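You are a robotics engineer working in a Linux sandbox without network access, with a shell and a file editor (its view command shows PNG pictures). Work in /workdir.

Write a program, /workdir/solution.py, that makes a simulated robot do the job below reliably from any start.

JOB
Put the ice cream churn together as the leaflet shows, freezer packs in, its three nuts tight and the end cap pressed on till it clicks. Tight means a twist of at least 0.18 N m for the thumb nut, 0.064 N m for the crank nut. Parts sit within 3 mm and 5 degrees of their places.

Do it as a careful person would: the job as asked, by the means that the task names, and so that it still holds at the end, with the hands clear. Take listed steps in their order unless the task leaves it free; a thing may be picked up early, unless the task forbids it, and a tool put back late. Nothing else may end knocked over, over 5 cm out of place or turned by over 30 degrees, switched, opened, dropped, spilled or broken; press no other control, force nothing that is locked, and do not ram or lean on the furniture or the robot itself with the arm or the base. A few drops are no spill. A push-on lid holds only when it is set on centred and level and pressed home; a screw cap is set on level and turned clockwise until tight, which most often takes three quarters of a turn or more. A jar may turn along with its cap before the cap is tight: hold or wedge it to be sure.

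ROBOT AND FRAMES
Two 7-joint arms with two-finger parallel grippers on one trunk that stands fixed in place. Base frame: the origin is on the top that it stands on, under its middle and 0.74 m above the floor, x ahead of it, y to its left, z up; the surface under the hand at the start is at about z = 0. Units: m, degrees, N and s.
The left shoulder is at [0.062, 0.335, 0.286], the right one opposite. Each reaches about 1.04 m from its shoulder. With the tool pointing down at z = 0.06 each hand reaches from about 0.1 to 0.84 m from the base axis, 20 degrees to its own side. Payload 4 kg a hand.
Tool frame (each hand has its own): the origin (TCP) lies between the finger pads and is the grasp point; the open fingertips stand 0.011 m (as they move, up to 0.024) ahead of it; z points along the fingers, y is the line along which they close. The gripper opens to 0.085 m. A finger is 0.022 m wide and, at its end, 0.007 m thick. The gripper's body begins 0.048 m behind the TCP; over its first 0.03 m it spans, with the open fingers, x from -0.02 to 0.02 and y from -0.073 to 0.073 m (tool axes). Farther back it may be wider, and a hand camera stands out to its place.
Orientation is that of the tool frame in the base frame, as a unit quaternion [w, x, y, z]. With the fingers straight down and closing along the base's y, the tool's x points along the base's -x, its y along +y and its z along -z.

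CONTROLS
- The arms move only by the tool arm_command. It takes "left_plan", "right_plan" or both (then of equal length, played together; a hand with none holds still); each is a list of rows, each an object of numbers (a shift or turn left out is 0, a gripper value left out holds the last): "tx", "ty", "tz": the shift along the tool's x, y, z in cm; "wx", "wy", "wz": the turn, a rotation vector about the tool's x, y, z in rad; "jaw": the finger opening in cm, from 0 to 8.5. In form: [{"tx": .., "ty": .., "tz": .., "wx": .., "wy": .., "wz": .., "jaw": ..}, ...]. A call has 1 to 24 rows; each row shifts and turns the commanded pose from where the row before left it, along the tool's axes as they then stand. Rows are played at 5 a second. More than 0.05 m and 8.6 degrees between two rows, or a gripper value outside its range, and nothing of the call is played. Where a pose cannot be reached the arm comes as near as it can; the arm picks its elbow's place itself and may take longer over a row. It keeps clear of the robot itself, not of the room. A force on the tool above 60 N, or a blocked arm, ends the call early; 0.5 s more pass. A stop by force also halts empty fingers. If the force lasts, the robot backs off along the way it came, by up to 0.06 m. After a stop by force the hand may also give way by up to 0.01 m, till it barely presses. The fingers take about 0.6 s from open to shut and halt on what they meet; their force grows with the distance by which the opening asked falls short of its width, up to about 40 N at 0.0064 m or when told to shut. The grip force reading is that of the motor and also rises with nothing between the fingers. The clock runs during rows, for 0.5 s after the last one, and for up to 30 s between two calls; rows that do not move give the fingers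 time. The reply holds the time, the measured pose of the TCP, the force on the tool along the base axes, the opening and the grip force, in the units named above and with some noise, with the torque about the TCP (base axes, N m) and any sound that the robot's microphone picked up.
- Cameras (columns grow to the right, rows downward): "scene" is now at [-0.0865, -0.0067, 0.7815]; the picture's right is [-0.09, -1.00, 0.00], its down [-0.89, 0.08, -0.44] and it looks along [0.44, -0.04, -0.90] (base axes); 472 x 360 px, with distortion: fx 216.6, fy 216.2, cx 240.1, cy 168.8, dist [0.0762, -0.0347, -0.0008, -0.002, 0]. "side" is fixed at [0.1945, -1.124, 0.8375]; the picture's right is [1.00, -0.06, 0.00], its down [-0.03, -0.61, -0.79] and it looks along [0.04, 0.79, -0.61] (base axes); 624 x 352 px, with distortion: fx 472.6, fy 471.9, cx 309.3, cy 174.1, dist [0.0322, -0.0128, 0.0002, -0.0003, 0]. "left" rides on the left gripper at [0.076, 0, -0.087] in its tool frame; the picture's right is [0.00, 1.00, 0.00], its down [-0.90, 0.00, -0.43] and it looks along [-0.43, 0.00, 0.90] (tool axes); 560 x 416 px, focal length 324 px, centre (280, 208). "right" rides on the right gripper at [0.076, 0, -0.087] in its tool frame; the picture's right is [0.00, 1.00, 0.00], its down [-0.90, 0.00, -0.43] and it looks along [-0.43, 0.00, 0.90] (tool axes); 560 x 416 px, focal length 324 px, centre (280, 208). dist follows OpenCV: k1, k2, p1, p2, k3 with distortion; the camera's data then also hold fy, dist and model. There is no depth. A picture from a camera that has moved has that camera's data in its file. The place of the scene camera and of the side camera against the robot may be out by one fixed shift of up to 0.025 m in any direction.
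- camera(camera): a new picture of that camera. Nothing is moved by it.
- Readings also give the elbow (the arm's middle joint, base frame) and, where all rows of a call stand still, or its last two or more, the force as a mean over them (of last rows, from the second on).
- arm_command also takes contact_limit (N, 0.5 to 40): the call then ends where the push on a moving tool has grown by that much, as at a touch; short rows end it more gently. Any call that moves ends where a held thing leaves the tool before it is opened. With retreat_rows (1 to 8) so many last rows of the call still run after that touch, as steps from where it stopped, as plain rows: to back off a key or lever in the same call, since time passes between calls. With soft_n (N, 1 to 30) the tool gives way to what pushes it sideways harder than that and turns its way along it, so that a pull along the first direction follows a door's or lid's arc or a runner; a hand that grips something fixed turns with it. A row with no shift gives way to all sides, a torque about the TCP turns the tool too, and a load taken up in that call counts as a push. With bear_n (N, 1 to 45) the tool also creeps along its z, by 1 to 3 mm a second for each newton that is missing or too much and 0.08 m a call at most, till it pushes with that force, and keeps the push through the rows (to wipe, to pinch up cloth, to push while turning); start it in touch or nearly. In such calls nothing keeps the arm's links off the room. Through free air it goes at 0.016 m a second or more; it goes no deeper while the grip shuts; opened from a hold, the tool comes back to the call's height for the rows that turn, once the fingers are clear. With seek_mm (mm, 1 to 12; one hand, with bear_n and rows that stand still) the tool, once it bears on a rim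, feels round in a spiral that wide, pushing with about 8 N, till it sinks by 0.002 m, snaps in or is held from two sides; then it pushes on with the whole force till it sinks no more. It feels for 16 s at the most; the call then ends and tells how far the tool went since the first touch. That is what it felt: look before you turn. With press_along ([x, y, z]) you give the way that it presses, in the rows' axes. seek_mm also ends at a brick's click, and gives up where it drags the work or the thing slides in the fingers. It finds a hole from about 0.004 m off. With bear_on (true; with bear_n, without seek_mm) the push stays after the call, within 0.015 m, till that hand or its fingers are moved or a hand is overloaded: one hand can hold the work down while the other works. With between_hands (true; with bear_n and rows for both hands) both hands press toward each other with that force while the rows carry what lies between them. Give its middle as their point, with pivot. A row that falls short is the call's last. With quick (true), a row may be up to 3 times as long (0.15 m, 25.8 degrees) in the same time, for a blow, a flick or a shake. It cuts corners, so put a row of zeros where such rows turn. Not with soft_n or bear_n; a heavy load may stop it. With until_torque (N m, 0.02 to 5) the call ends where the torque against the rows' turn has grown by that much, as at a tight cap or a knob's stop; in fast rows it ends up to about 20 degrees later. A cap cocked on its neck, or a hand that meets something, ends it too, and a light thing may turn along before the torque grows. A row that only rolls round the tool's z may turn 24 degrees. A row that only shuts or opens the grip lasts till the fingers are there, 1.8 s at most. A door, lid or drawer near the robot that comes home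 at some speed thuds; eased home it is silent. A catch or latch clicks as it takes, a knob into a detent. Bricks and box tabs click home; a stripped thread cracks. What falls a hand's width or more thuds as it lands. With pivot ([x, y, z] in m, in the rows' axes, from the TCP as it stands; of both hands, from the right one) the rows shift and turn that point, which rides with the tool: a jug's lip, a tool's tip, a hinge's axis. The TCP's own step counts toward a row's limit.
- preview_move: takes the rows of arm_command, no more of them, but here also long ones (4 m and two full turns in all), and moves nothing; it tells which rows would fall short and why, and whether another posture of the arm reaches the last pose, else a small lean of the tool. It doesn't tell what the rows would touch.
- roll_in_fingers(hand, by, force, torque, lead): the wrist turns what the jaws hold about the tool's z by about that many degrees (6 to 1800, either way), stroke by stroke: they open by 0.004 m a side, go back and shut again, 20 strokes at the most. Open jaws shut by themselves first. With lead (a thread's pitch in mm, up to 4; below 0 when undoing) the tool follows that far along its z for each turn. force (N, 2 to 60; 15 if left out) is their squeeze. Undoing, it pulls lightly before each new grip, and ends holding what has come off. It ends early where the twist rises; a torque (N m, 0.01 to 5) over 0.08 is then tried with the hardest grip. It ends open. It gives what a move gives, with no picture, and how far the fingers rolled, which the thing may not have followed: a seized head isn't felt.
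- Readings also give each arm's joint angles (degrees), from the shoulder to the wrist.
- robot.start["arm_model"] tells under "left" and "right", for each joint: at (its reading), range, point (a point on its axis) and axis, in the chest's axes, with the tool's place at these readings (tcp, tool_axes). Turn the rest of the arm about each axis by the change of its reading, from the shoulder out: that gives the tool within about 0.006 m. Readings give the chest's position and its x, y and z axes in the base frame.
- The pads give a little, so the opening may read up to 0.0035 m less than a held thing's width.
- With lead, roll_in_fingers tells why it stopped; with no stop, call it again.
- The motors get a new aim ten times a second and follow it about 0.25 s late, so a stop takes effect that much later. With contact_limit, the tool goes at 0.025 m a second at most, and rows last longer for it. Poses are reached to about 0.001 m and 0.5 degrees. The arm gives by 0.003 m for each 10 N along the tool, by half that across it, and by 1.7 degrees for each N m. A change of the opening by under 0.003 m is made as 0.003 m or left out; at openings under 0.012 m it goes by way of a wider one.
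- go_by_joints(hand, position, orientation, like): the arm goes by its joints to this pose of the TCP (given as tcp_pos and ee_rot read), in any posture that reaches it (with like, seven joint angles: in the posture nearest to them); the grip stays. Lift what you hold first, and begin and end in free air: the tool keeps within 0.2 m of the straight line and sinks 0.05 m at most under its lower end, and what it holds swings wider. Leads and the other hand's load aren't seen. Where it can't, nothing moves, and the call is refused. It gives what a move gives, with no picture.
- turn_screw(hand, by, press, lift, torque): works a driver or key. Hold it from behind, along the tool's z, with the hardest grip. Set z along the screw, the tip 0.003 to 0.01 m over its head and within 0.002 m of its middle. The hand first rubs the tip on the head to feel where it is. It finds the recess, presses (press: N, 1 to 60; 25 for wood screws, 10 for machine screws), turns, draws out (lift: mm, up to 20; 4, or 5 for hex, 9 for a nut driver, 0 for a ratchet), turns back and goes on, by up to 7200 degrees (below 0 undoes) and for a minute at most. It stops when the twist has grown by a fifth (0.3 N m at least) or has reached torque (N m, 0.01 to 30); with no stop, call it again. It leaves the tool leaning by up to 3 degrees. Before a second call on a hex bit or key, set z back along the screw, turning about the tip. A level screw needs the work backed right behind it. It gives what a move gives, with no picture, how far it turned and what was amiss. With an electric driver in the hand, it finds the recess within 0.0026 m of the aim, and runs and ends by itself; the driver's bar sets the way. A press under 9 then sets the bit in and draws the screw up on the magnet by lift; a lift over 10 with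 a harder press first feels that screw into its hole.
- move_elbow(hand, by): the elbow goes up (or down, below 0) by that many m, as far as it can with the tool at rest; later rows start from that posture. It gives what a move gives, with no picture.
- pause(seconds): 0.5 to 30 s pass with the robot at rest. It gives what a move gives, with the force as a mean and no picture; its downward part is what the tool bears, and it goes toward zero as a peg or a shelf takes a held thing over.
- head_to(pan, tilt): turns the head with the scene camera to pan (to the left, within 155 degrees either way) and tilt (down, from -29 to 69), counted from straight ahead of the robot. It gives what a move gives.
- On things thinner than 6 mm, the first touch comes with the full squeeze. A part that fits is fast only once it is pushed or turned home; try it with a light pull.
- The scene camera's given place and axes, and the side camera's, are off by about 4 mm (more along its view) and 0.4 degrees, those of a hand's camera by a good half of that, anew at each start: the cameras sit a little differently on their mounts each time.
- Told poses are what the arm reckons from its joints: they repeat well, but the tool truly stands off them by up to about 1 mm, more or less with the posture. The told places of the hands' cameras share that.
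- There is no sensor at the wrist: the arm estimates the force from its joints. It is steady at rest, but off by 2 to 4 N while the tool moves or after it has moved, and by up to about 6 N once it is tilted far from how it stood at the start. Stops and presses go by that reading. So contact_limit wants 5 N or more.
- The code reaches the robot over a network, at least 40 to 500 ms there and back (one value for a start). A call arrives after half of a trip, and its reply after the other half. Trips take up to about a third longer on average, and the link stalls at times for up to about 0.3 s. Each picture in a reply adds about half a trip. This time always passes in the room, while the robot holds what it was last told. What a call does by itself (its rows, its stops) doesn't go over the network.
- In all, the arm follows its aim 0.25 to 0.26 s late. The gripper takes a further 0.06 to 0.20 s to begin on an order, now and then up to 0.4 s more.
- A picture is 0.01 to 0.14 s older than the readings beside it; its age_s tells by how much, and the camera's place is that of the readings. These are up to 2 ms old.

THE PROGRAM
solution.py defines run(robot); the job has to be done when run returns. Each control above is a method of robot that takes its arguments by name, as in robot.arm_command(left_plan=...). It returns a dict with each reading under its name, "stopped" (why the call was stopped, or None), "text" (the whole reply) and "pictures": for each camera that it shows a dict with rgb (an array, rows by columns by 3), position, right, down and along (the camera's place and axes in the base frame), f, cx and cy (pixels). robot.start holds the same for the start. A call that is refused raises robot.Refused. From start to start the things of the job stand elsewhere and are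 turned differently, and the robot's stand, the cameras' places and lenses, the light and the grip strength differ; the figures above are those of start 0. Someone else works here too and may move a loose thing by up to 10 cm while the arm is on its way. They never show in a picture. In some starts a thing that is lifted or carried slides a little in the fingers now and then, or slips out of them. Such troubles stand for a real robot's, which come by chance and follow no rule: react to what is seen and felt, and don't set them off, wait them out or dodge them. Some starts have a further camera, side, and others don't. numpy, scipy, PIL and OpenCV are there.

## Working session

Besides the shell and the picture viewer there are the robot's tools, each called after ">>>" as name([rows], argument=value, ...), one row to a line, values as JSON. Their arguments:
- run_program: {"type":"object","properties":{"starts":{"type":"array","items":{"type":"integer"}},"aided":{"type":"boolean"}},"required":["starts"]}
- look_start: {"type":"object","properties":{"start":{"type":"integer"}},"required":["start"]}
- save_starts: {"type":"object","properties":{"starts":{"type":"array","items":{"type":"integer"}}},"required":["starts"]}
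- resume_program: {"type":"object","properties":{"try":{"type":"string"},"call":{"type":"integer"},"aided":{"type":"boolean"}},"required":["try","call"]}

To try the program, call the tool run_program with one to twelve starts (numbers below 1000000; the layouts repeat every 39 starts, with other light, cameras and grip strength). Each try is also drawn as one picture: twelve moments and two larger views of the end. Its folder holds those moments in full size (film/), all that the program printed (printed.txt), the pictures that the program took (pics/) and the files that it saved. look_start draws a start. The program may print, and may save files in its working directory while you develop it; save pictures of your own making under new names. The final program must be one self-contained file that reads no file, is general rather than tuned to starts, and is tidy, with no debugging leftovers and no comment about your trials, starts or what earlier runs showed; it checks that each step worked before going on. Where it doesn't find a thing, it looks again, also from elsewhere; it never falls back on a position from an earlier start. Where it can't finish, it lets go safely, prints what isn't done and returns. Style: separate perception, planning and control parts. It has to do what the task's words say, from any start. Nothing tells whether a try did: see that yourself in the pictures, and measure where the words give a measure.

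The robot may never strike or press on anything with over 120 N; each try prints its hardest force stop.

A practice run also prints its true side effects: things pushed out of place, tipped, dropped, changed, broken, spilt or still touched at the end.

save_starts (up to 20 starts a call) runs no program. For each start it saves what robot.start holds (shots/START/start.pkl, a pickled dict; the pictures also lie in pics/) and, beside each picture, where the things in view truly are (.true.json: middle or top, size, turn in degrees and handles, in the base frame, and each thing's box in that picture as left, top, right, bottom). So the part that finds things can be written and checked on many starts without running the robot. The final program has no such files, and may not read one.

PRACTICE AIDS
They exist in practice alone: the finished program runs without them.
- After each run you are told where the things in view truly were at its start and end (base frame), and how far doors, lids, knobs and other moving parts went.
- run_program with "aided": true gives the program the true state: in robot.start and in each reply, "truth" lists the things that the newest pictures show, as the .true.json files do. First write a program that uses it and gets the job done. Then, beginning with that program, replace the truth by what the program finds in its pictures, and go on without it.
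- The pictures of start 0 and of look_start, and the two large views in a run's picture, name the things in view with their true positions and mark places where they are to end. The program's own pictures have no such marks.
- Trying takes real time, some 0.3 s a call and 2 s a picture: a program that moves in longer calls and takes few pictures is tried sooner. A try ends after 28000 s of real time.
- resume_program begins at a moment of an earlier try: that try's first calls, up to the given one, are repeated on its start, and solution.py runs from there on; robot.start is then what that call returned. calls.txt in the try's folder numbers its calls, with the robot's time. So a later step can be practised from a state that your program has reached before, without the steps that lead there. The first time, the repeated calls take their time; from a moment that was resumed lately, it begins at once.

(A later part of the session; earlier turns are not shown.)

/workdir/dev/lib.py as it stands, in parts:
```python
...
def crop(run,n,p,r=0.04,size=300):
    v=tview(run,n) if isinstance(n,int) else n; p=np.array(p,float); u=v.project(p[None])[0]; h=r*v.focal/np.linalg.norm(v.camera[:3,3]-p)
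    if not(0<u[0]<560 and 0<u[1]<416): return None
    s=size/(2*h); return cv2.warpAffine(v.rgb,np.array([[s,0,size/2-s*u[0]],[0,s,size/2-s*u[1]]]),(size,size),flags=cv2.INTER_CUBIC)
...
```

```bash
cd /workdir; cat src/20_shapes.py src/25_parts.py src/30_fit.py
```

```text
def fingertip(opening):
    """How far the fingertips stand ahead of the TCP."""
    return np.sqrt(0.0571 ** 2 - (opening / 2 - 0.0056) ** 2) - 0.0328


def gripper_blocks(opening):
    """Convex pieces of a hand: (half width along x, middle in x, outline in y and z), in mm."""
    a, tip = opening / 2 / MM, fingertip(opening) / MM
    finger = [(11, 0, [(a, tip - 38), (a + 7.5, tip - 38), (a + 7.5, tip), (a, tip)]),
              (8, 0, [(a + 7, tip - 38), (a + 14, tip - 38), (a + 13, tip - 7), (a + 7, tip - 5)]),
              (20, 0, [(5, -84), (19, -84), (a + 15, tip - 46), (a + 12, tip - 36),
                       (a + 1, tip - 40)]),
              (14, 0, [(a + 8, tip - 48), (48, -80), (66 + a / 7, -72 - a / 3),
                       (a + 31, tip - 40), (a + 14, tip - 34)])]
    mirrored = [(half, x, [(-y, z) for y, z in outline[::-1]]) for half, x, outline in finger]
    body = [(20, 0, [(-45, -90), (45, -90), (42, -72), (20, -48), (-20, -48), (-42, -72)])]
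    return finger + mirrored + body


@lru_cache(maxsize=None)
def gripper_shape(half_millimetres):
    shape = Shape()
    for half, x, outline in gripper_blocks(half_millimetres * MM / 2):
        shape.prism(outline, x - half, x + half, turn("z", 90) @ turn("x", 90))
    return shape.finish(8)


def gripper_bodies(view):
    if view.tool is None:
        return []
    return [(gripper_shape(round(2 * view.opening / MM)), view.tool)]


def rod(a, b, radius, rings=2):
    """Staggered rings of points round a thick line."""
    ring = np.array([heading_vector(angle) for angle in range(0, 360, 15)]) * radius
    ring = ring @ swing(UP, unit(b - a))[:3, :3].T
    return np.concatenate([middle + ring[index % 2::2]
                           for index, middle in enumerate(np.linspace(a, b, rings))])


def block(xs, ys, zs):
    return np.array(list(itertools.product(xs, ys, zs))) * MM


def hand_hulls(opening):
    """Convex pieces of a hand with its camera and wrist, in the tool frame."""
    housings = [block((30, 100), (-25, 25), (-125, -76)), block((-62, 0), (-25, 25), (-130, -82)),
                block((0, 88), (-50, 50), (-190, -140)),
                rod(-0.078 * UP, -0.2 * UP, 0.042), rod(-0.15 * UP, -0.36 * UP, 0.052)]
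    return gripper_shape(round(2 * opening / MM)).hulls + housings


MAST = [rod(np.zeros(3), 0.1 * UP, 0.055, 8), block((-110, 0, 85), (-35, 0, 35), (70, 100, 135)),
        rod(np.array([-0.02, 0, 0.1]), np.array([-0.1, 0, 0.85]), 0.05, 40)]
BASE_RADIUS, LINK_RADIUS = 0.048, 0.053


# ======================================================================================
# The parts of the churn, each drawn upright on its origin, and the things around them
# ======================================================================================

FLOOR = 12.0
SLEEVES = [turn("z", angle) @ shift(62.5) for angle in (45, 135, 225, 315)]
STUDS = [shift(104), shift(-104)]
HUB, CRANK_PIN = shift(z=150), shift(70)
BOARD = 8.0
STAND = shift(122, -90)
THREAD, THREAD_LENGTH = 1 * MM, 6 * MM


def draw_tub():
    shape = Shape().lathe([(0, 0), (85.4, 0), (93, 126), (83.8, 126), (80.4, FLOOR), (0, FLOOR)],
                          sides=64)
    shape.lathe([(48.7, FLOOR), (48.7, 20.5), (44.6, 20.5), (44.6, FLOOR)], sides=48, smooth=(0, 3))
    for sleeve in SLEEVES:
        shape.tube((13.3, 30.6), (11.4, 28.4), FLOOR, 35, sleeve)
    for stud, angle in zip(STUDS, (0, 180)):
        shape.lathe([(9.1, 126), (9.1, 150), (0, 150)], stud)
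        shape.lathe([(3, 150), (3, 167), (2, 168), (0, 168)], stud, sides=16, smooth=(1,))
        shape.prism([(89, 100), (115.2, 120), (115.2, 126), (89, 126)], -12.9, 12.9,
                    turn("z", angle) @ turn("x", 90))
    return shape.finish(1.5)


def draw_can():
    shape = Shape().lathe([(0, 0), (43, 0), (44, 1), (44, 118), (41.7, 118), (41.7, 4), (0, 4)],
                          sides=48, smooth=(1, 5))
    return shape.lathe([(8, 4), (8, 17), (4.5, 17), (4.5, 4)], smooth=(0,)).finish(1.2)


def draw_shaft():
    shape = Shape().lathe([(0, 0), (3, 0), (4, 1.5), (4, 14.5)], sides=16, smooth=(2, 3))
    shape.lathe([(0, 14.5), (10, 14.5), (10, 17.5), (0, 17.5)])
    shape.box((4, 4), 17.5, 166).box((3.2, 3.2), 169.3, 169.4)
    return shape.lathe([(3, 169.4), (3, 179), (1.9, 180), (0, 180)], sides=16,
                       smooth=(0, 1)).finish(0.8)


def draw_paddle():
    shape = Shape().tube((9, 9), (5.3, 5.3), 0, 28)
    for angle in (0, 90, 180, 270):
        shape.box((14.5, 1.6), 1.5, 19.4, turn("z", angle) @ shift(23.5))
    return shape.finish(0.8)


def draw_lid():
    return Shape().lathe([(6.3, 6), (36.1, 6), (36.1, 0), (38.9, 0), (40.7, 1.8), (40.7, 6),
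                          (46, 6), (46, 9), (14, 9), (14, 22), (6.9, 22), (6.3, 21), (6.3, 6)],
                         sides=48, smooth=(12,)).finish(1)


def draw_pack():
    shape = Shape().box((26.5, 9.9), 0.5, 95.3)
    shape.edges = []
    corners = np.array(list(itertools.product((-25.3, 25.3), (-8.7, 8.7), (1.7, 94.1)))) * MM
    shape.walls += [(a, b, 1.7 * MM, 1.7 * MM) for a, b in itertools.combinations(corners, 2)
                    if np.count_nonzero(a - b) == 1]
    return shape.lathe([(8.45, 95.8), (8.45, 109), (7.5, 110), (0, 110)], smooth=(1,)).finish(1)


def draw_bridge():
    end = [(104 + 13 * np.cos(t), 13 * np.sin(t)) for t in np.linspace(0.1, 2.26, 10)]
    ring = [(19 * np.cos(t), 19 * np.sin(t)) for t in np.linspace(0.74, 1.47, 5)]
    half = end + ring + [(-x, y) for x, y in (end + ring)[::-1]]
    shape = Shape().prism(half + [(x, -y) for x, y in half[::-1]], 0, 8, smooth=True)
    for hole, radius in zip([np.eye(4), *STUDS], (9.3, 5, 5)):
        shape.lathe([(radius, 8)], hole)
    return shape.finish(1)


def draw_collar(hole, neck, shoulder, radius, height):
    return Shape().lathe([(hole, 0), (neck, 0), (neck, shoulder), (radius, shoulder),
                          (radius, height), (hole, height), (hole, 0)], smooth=(6,)).finish(0.7)


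def draw_crank():
    shape = Shape().tube((11.3, 11.3), (4.55, 4.55), 0, 16).box((33.5, 8), 0, 8, shift(44.8))
    return shape.lathe([(4, 8), (4, 56), (3.6, 56), (3.6, 63), (2.55, 64), (0, 64)], CRANK_PIN,
                       sides=16, smooth=(2, 3)).finish(0.8)


def draw_grip():
    return Shape().lathe([(5.1, 0), (9.9, 0), (11.7, 15), (11.7, 30), (9.9, 45), (5.6, 45),
                          (5.1, 44), (5.1, 0)], smooth=(2, 3, 7)).finish(0.7)


def draw_dome(hole, radius, shoulder, top, height):
    return Shape().lathe([(hole, 0), (radius, 0), (radius, shoulder), (top, height),
                          (0, height)]).finish(0.6)


def draw_pack_board():
    shape = Shape().box((150, 135), 0, BOARD)
    for x in (-120, -60, 0, 60):
        shape.tube((15, 32), (12.4, 29), BOARD, 33, shift(x, -90))
    return shape.lathe([(12, BOARD), (12, 25.5), (5, 25.5)], STAND).finish(2)


def draw_bridge_board():
    shape = Shape().box((150, 140), 0, BOARD)
    for x in (-55, 55):
        shape.box((4, 24), BOARD, 18, shift(x, 110))
    return shape.finish(2)


def draw_leaflet():
    return Shape().prism([(0, 0), (286, 0), (143, 259)], -210.5, 210.5, turn("x", 90)).finish(3)


def draw_lugs():
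    shape = Shape()
    for stud in STUDS:
        shape.box((11, 12.9), 120, 126, stud).lathe([(9.1, 126), (9.1, 150)], stud)
    return shape.finish(3)


@dataclass(frozen=True)
class Hold:
    """A place to grip a part (mm): the fingers close along one of the azimuths about its z.

    They reach depth below the point, and may lean by up to slant when the part is fitted;
    a hold without a slant only serves to stand the part up.
    """

    point: tuple
    width: float
    depth: float
    slant: float = None
    azimuths: tuple = tuple(range(0, 360, 15))


@dataclass(eq=False)
class Kind:
    """A sort of thing: how it looks, how it may lie and where it is gripped.

    turns is the order of its symmetry about z (0 if round), patch the piece of it that has the
    colour, and perches the heights, besides table and board, at which it may be laid out.
    """

    name: str
    shape: Shape
    colour: str
    turns: int = 0
    count: int = 1
    rests: tuple = ()
    holds: tuple = ()
    patch: Shape = None
    perches: tuple = ()
    loose: bool = True

    def __post_init__(self):
        self.patch = self.patch or self.shape
        self.rests = (np.eye(4), *self.rests)

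    @property
    def compact(self):
        """Whether it is so small and squat that its outline is much the same from all sides."""
        return self.shape.radius < 0.02


ON_SIDE, ON_END, OVER = turn("x", 90), turn("y", 90), turn("x", 180)
TUMBLED = (turn("x", 25), turn("x", 52), ON_SIDE, OVER)
SQUARE, ACROSS, ALONG = (0, 90, 180, 270), (90, 270), (0, 180)

TUB = Kind("tub", draw_tub(), "red", 2, patch=draw_lugs())
CAN = Kind("can", draw_can(), "grey", patch=Shape().lathe([(44, 117), (44, 118)]).finish(3),
           holds=tuple(Hold(tuple(108 * UP + 42.85 * heading_vector(angle)), 4, 10, 20,
                            (angle, angle + 180)) for angle in range(0, 360, 30)))
SHAFT = Kind("shaft", draw_shaft(), "pale", 4, perches=(11,),
             rests=tuple(turn("x", angle) for angle in (25, 40, 55, 75, 92)),
             holds=(Hold((0, 0, 155), 8, 12, 60, SQUARE), Hold((0, 0, 135), 8, 12, 45, SQUARE),
                    *(Hold((0, 0, z), 8, 12, None, SQUARE) for z in (105, 75, 45))))
PADDLE = Kind("paddle", draw_paddle(), "pale", 4, 3, (OVER,),
              (Hold((0, 0, 24), 18, 3.5, 20, SQUARE),))
LID = Kind("lid", draw_lid(), "red", rests=(turn("x", 160),),
           holds=(Hold((0, 0, 16), 28, 5.5, 20),))
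PACK = Kind("freezer pack", draw_pack(), "blue", 2, 4,
            (ON_SIDE, ON_END, turn("x", 45), turn("y", 45)),
            (Hold((0, 0, 103), 16.9, 6, 20),
             *(Hold((0, 0, z), width, 12, None, azimuths) for z in (80, 55, 30, 8)
               for width, azimuths in ((20.8, ACROSS), (54, ALONG)))),
            Shape().box((27, 10.4), 0, 95.8).finish(3))
BRIDGE = Kind("bridge", draw_bridge(), "red", 2, rests=(turn("x", 45), ON_SIDE), perches=(18,),
              holds=(Hold((0, 0, 4), 38, 7, 38, ACROSS),
                     *(Hold((x, 0, 4), 24, 7, None, ACROSS) for x in (38, -38))))
THUMB_NUT = Kind("thumb nut", draw_collar(3.7, 8.1, 4, 12.8, 14), "yellow", 0, 2, TUMBLED,
                 (Hold((0, 0, 9), 26, 6, 0),))
BUSHING = Kind("bushing", draw_collar(6, 9, 8.2, 14, 18), "pale", 0, 1, TUMBLED,
               (Hold((0, 0, 13.5), 28, 4, 30),))
CRANK = Kind("crank", draw_crank(), "pale", 1,
             rests=tuple(turn("x", angle) for angle in (20, -20, 92, -92)),
             holds=(Hold((0, 0, 9), 22.4, 6.5, 30, ACROSS), Hold((70, 0, 36), 7.8, 12)))
GRIP = Kind("crank grip", draw_grip(), "brown", rests=(ON_SIDE,),
            holds=(Hold((0, 0, 27), 23.4, 11, 60), Hold((0, 0, 38), 22.6, 4),
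                   Hold((0, 0, 8), 22.6, 18)))
CRANK_NUT = Kind("crank nut", draw_dome(3, 12.6, 13.2, 10.75, 17.3), "green", 0, 1, TUMBLED,
                 (Hold((0, 0, 8), 25.6, 5, 0),))
CAP = Kind("end cap", draw_dome(3, 8.82, 11, 5.96, 14.2), "black", 0, 1, TUMBLED,
           (Hold((0, 0, 7), 18.1, 4.5, 0),
            *(Hold((0, 0, 5), 18.1, depth) for depth in (8, 10, 18))))
PACK_BOARD = Kind("pack board", draw_pack_board(), "plywood", 1, loose=False)
BRIDGE_BOARD = Kind("bridge board", draw_bridge_board(), "plywood", 1, loose=False)
LEAFLET = Kind("leaflet", draw_leaflet(), "print", 2, loose=False)
BOARDS = (PACK_BOARD, BRIDGE_BOARD)
SEARCH_ORDER = (TUB, LEAFLET, PACK_BOARD, BRIDGE_BOARD, CAN, PACK, LID, BRIDGE, SHAFT, THUMB_NUT,
                CRANK_NUT, PADDLE, CRANK, BUSHING, GRIP, CAP)


# ======================================================================================
# Perception: fitting shapes to the edges in pictures
# ======================================================================================

class View:
    """A picture with the pose of its camera (x right, y down, z along the view)."""

    def __init__(self, rgb, camera, focal, centre, tool=None, opening=0.0):
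        self.rgb, self.camera, self.focal, self.centre = rgb, camera, focal, np.array(centre)
        self.tool, self.opening = tool, opening
        self.tint, self.robot = None, []

    @property
    def eye(self):
        return self.camera[:3, 3]

    def local(self, points):
        return (points - self.eye) @ self.camera[:3, :3]

    def project(self, points):
        """Pixels of points; the middle of the first pixel is at (0, 0)."""
        local = self.local(points)
        return local[..., :2] / np.maximum(local[..., 2:], 0.01) * self.focal + self.centre

    def ray(self, pixel):
        return unit(self.camera[:3, :3] @ np.r_[(pixel - self.centre) / self.focal, 1])

    def at_height(self, pixel, height):
        ray = self.ray(pixel)
        return self.eye + ray * (height - self.eye[2]) / min(ray[2], -0.05)

    def frames(self, pixels, margin=0):
        size = np.array(self.rgb.shape[1::-1])
        return ((pixels >= margin) & (pixels <= size - 1 - margin)).all(-1)

    def hidden(self, points, bodies, slack=1.5 * MM):
        """Which points lie behind one of the bodies, given as (shape, pose)."""
        covered = np.zeros(len(points), bool)
        for shape, pose in bodies:
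            eye = apply(inverse(pose), self.eye)
            rays = apply(inverse(pose), points) - eye
            reach = np.linalg.norm(rays, axis=1)
            along = np.clip(rays @ (shape.middle - eye) / reach ** 2, 0, 1)
            miss = np.linalg.norm(eye + along[:, None] * rays - shape.middle, axis=1)
            near = np.flatnonzero((miss < shape.radius) & ~covered)
            if not len(near):
                continue
            a, b, c = (shape.triangles - eye).transpose(1, 0, 2)
            planes = np.stack([np.cross(b, c), np.cross(c, a), np.cross(a, b)])
            volume = (planes[0] * a).sum(1)
            front = volume < -1e-13
            planes = (planes[:, front] / volume[front, None]).astype(np.float32)
            u, v, w = planes @ rays[near].T.astype(np.float32)
            beyond = (reach[near] / (reach[near] - slack)).astype(np.float32)
            covered[near] = ((np.minimum(np.minimum(u, v), w) >= 0) & (u + v + w > beyond)).any(0)
        return covered


class Contours:
    """The lines of a shape that show in a view, and the edge strength found across them."""

    STEP = 0.5
    PLAIN = 0.12

    def __init__(self, shape, pose, view, blockers, reach, most=500):
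        points, tangents = shape.contours(apply(inverse(pose), view.eye))
        points, tangents = apply(pose, points), tangents @ pose[:3, :3].T
        pixels = view.project(points)
        length = np.linalg.norm(view.project(points + shape.spacing * tangents) - pixels, axis=1)
        share = np.minimum(length / 2.5, 1) * view.frames(pixels, 3)
        share *= min(1, 2 * most / max(share.sum(), 1))
        keep = np.flatnonzero(np.diff(np.floor(np.cumsum(share)), prepend=0) > 0)
        keep = keep[~view.hidden(points[keep], [(shape, pose), *blockers])]
        points, tangents, self.pixels = points[keep], tangents[keep], pixels[keep]
        along = unit(view.project(points + 1e-4 * tangents) - self.pixels)
        self.normals = along[:, ::-1] * [-1, 1]
        self.points, self.view = points, view
        local = view.local(points)
        slope = np.c_[self.normals, -(self.normals * local[:, :2]).sum(1) / local[:, 2]]
        slope = (slope * view.focal / local[:, 2:]) @ view.camera[:3, :3].T
        lever = points - apply(pose, shape.middle)
        self.jacobian = np.c_[slope, np.cross(lever, slope)]
        self.strength = self._strength(view.rgb, along, reach)

    def _strength(self, rgb, along, reach):
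        """Contrast of edges parallel to each line, at half-pixel steps across it."""
        offsets = np.arange(-reach - 1, reach + 1.1, self.STEP)
        if not len(along):
            return np.zeros((0, len(offsets) - 4), np.float32)
        line = self.pixels[:, None] + offsets[:, None] * self.normals[:, None]
        grid = np.concatenate([line + k * along[:, None] for k in (-1.2, 0, 1.2)])
        colours = cv2.remap(rgb, grid.astype(np.float32), None, cv2.INTER_CUBIC,
                            borderMode=cv2.BORDER_REPLICATE).astype(np.float32)
        before, on, after = colours.reshape(3, len(along), -1, 3)
        mean = (before + on + after) / 3
        mix = np.float32([[0.33, 0.9, 0.5], [0.34, -0.9, 0.5], [0.33, 0, -1]])
        across = (((mean[:, 3:-1] - mean[:, 1:-3]) @ mix) ** 2).sum(-1)
        lengthwise = ((((after - before)[:, 2:-2] / 2.4) @ mix) ** 2).sum(-1)
        level = mean.mean((1, 2))[:, None] + 25
        return np.sqrt(np.maximum(across - 2 * lengthwise, 0)) / level * 4


def softened(strength):
    return strength / (strength + Contours.PLAIN)


def search_step(strength, jacobian, spread, random):
    """A cross-entropy search for the step within spread that lays the lines on the most edges."""
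    count, width = strength.shape
    rows = np.arange(count)[:, None] * width
    value = softened(strength)
    value -= 0.5 * value.mean(1, keepdims=True)
    scaled = (jacobian @ spread / Contours.STEP).astype(np.float32)
    mean, root = np.zeros(spread.shape[1]), np.eye(spread.shape[1])
    for _ in range(5):
        blur = np.sqrt(((scaled @ root) ** 2).sum(1).mean()) / 4
        table = cv2.GaussianBlur(value, (0, 1), max(blur, 0.5), borderType=cv2.BORDER_CONSTANT)
        table[:, [0, -1]] = 0
        steps = mean + random.standard_normal((200, len(mean))) @ root.T
        steps[0] = mean
        columns = np.clip(scaled @ steps.T.astype(np.float32) + width / 2, 0, width - 1)
        scores = table.ravel()[rows + columns.astype(int)].mean(0) - 0.002 * (steps ** 2).sum(1)
        best = steps[np.argsort(-scores)[:20]]
        mean = best[:8].mean(0)
        root = np.linalg.cholesky((best - mean).T @ (best - mean) / 20 + 0.1 * root @ root.T)
    return mean


def nearest_edges(strength, expected, tolerance):
    """Offset in pixels and weight of the best edge near the expected offset on each line."""
    count, width = strength.shape
    offsets = (np.arange(1, width - 1) - (width - 1) / 2) * Contours.STEP
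    left, middle, right = strength[:, :-2], strength[:, 1:-1], strength[:, 2:]
    peaks = (middle >= left) & (middle > right)
    weights = softened(middle) ** 2 * peaks
    weights = weights * np.exp(-0.5 * ((offsets - expected[:, None]) / tolerance) ** 2)
    best = np.arange(count), weights.argmax(1)
    curve = np.minimum(left[best] - 2 * middle[best] + right[best], -1e-6)
    fine = np.clip((left[best] - right[best]) / (2 * curve), -0.5, 0.5)
    return offsets[best[1]] + fine * Contours.STEP, weights[best]


def freedom(slide, lift, lean, spin, axis=UP):
    """How far a fit may move a pose: across and along an axis, and in degrees off and about it."""
    basis = swing(UP, axis)[:3, :3]
    spread = np.zeros((6, 6))
    spread[:3, :3] = basis * [slide, slide, lift]
    spread[3:, 3:] = basis * np.radians([lean, lean, spin])
    return spread


@dataclass
class Fit:
    pose: np.ndarray
    support: float
    count: int


def clearest(fits):
    """The best supported of some fits, leaving out those that show too little of their shape."""
    return max(fits, key=lambda fit: fit.support * (fit.count > 50))


def fit_shape(shape, pose, views, spread, blockers=(), search=True, rounds=2):
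    """Move the pose, within about spread, till the shape's lines lie on edges in all views."""
    random = np.random.default_rng(1)
    start, total = pose, np.zeros(6)
    pivot = shift(*apply(pose, shape.middle))
    support, count = 0.0, 0
    for stage in range(-search, rounds):
        nearest = max(min(np.linalg.norm(pivot[:3, 3] - view.eye) for view in views), 0.05)
        travel = np.abs(spread[:3]).max() + 0.6 * np.abs(spread[3:]).max() * shape.radius
        wide = int(np.clip(2.5 * travel * views[0].focal / nearest, 4, 24))
        lines = [Contours(shape, pose, view, [*blockers, *gripper_bodies(view)],
                          wide if stage < 0 else 4, 250 if stage < 0 else 500) for view in views]
        strength = np.concatenate([line.strength for line in lines])
        jacobian = np.concatenate([line.jacobian for line in lines])
        count = len(strength)
        if count < 12:
            return Fit(start, 0.0, count)
        if stage < 0:
            total = search_step(strength, jacobian, spread, random)
        else:
            scaled, step = jacobian @ spread, np.zeros(6)
            for tolerance in (1.3, 1.0, 0.7, 0.7):
                offsets, weights = nearest_edges(strength, scaled @ step, tolerance)
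                weighted = scaled.T * weights * min(1, 60 / count)
                step = np.linalg.solve(weighted @ scaled + np.eye(6), weighted @ offsets - total)
            total = total + step
            support = float(np.sqrt(weights).mean())
        pose = pivot @ nudge(spread @ total) @ inverse(pivot) @ start
    return Fit(pose, support, count)
```

```bash
cd /workdir; python - <<'E'
from PIL import Image
ims=[Image.open(f'runs/{r}/film.png').crop((0,600,1280,1000)) for r in ('019_start89','027_start127','030_start124')]
S=Image.new('RGB',(1280,1200))
for i,m in enumerate(ims): S.paste(m,(0,400*i))
S.save('tmp/m.png')
E
grep -B14 -A3 'crank nut slipped' runs/030_start124/log.txt | cut -c1-200; grep -B6 -A3 'bushing slipped' runs/019_start89/log.txt | cut -c1-200; grep -B6 -A3 'bridge slipped' runs/027_start127/log.txt | cut -c1-200
```

```text
    refit v78 can [0.2 -2.0 0.0][-0.0 0.0 -0.0] sup 0.522 47
    refit v78 shaft [0.7 0.3 0.0][-0.0 0.0 0.6] sup 0.566 47
    refit v78 bridge [-1.5 -0.3 0.0][-0.0 0.0 -0.7] sup 0.676 236
    refit v78 crank [-2.6 -0.7 -0.3][-0.6 -0.0 3.5] sup 0.289 271
  # 435 arm_ l {'contact_limit': 7} F [0.1 0.6 2.2]  stopped in row 4 (left hand): the force on the tool changed by as much as was asked; the commanded pose now lies on the row's line, as far along as
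  lower True short 6.07 [0.2 -0.1 6.1][-0.0 -0.1 0.0]
  inhand v79 [0.2 0.0 -0.2][0.1 -0.3 -0.0] sup 0.666 168
  TROUBLE 445 v79 the right hand missed its grip
  close right w 37.7
  TROUBLE 453 v79 the right hand missed its grip
  close right w 38
  TROUBLE 461 v79 the right hand missed its grip
  close right w 38
  # 462 arm_ l {} F [-0.8 0.0 1.2]  stopped in row 4 (left hand): the held thing left the tool; the commanded pose is now the measured one
  TROUBLE 462 v79 the crank nut slipped out of the fingers
  TROUBLE 536 v111 the crank nut is nowhere to be seen
== step 17 crank nut call 536 t 1335 real 2499 rss 274
  TROUBLE 600 v139 the crank nut is nowhere to be seen
  plan left [176.7 -208.9 12.6] pitch 60 hold 0 cost 7.75 to [150.0 -140.0 0.0] tilt 0 1.4s
  update v83 bushing True [0.2 0.3 0.2][2.3 0.7 -0.6] tilt 55.2 score 0.872
  plan left [176.8 -208.8 12.6] pitch 60 hold 0 cost 6.94 to [150.0 -140.0 0.0] tilt 0 1.5s
  close left w 26.9
  grip 415 w 26.9 [-0.2 -0.5 -0.3][-0.2 -0.2 -0.1]
  # 417 go_b l {} F [0.6 -0.1 -1.3]  heard: thud|stopped (left hand): the held thing left the tool; the commanded pose is now the measured one
  TROUBLE 417 v83 the bushing slipped out of the fingers
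  swing left [51.4 46.0 -0.6 64.8 -45.4 108.3 129.0] [51.9 46.8 0.0 63.3 -46.4 109.0 128.6]
  # 418 arm_ l {'contact_limit': 7} F [1.8 -1.6 -2.8]  heard: thud, thud
  TROUBLE 492 v115 the bushing is nowhere to be seen
  plan left [348.6 -322.5 22.0] pitch -10 hold 0 cost 1.37 final 0.2s
  update v52 bridge True [-1.1 0.1 0.0][0.0 -0.0 -0.0] tilt 0.000563 score 0.795
  plan left [347.5 -322.4 22.0] pitch -10 hold 0 cost 1.31 final 0.2s
  close left w 38.1
  grip 284 w 38.1 [-0.3 -0.2 0.4][0.2 -0.2 -0.2]
  # 285 arm_ l {} F [0.2 0.2 -0.2]  stopped in row 6 (left hand): the held thing left the tool; the commanded pose is now the measured one
  TROUBLE 285 v52 the bridge slipped out of the fingers
  TROUBLE 355 v83 the bridge is nowhere to be seen
== step 11 bridge call 355 t 733 real 964 rss 272
  TROUBLE 419 v111 the bridge is nowhere to be seen
```

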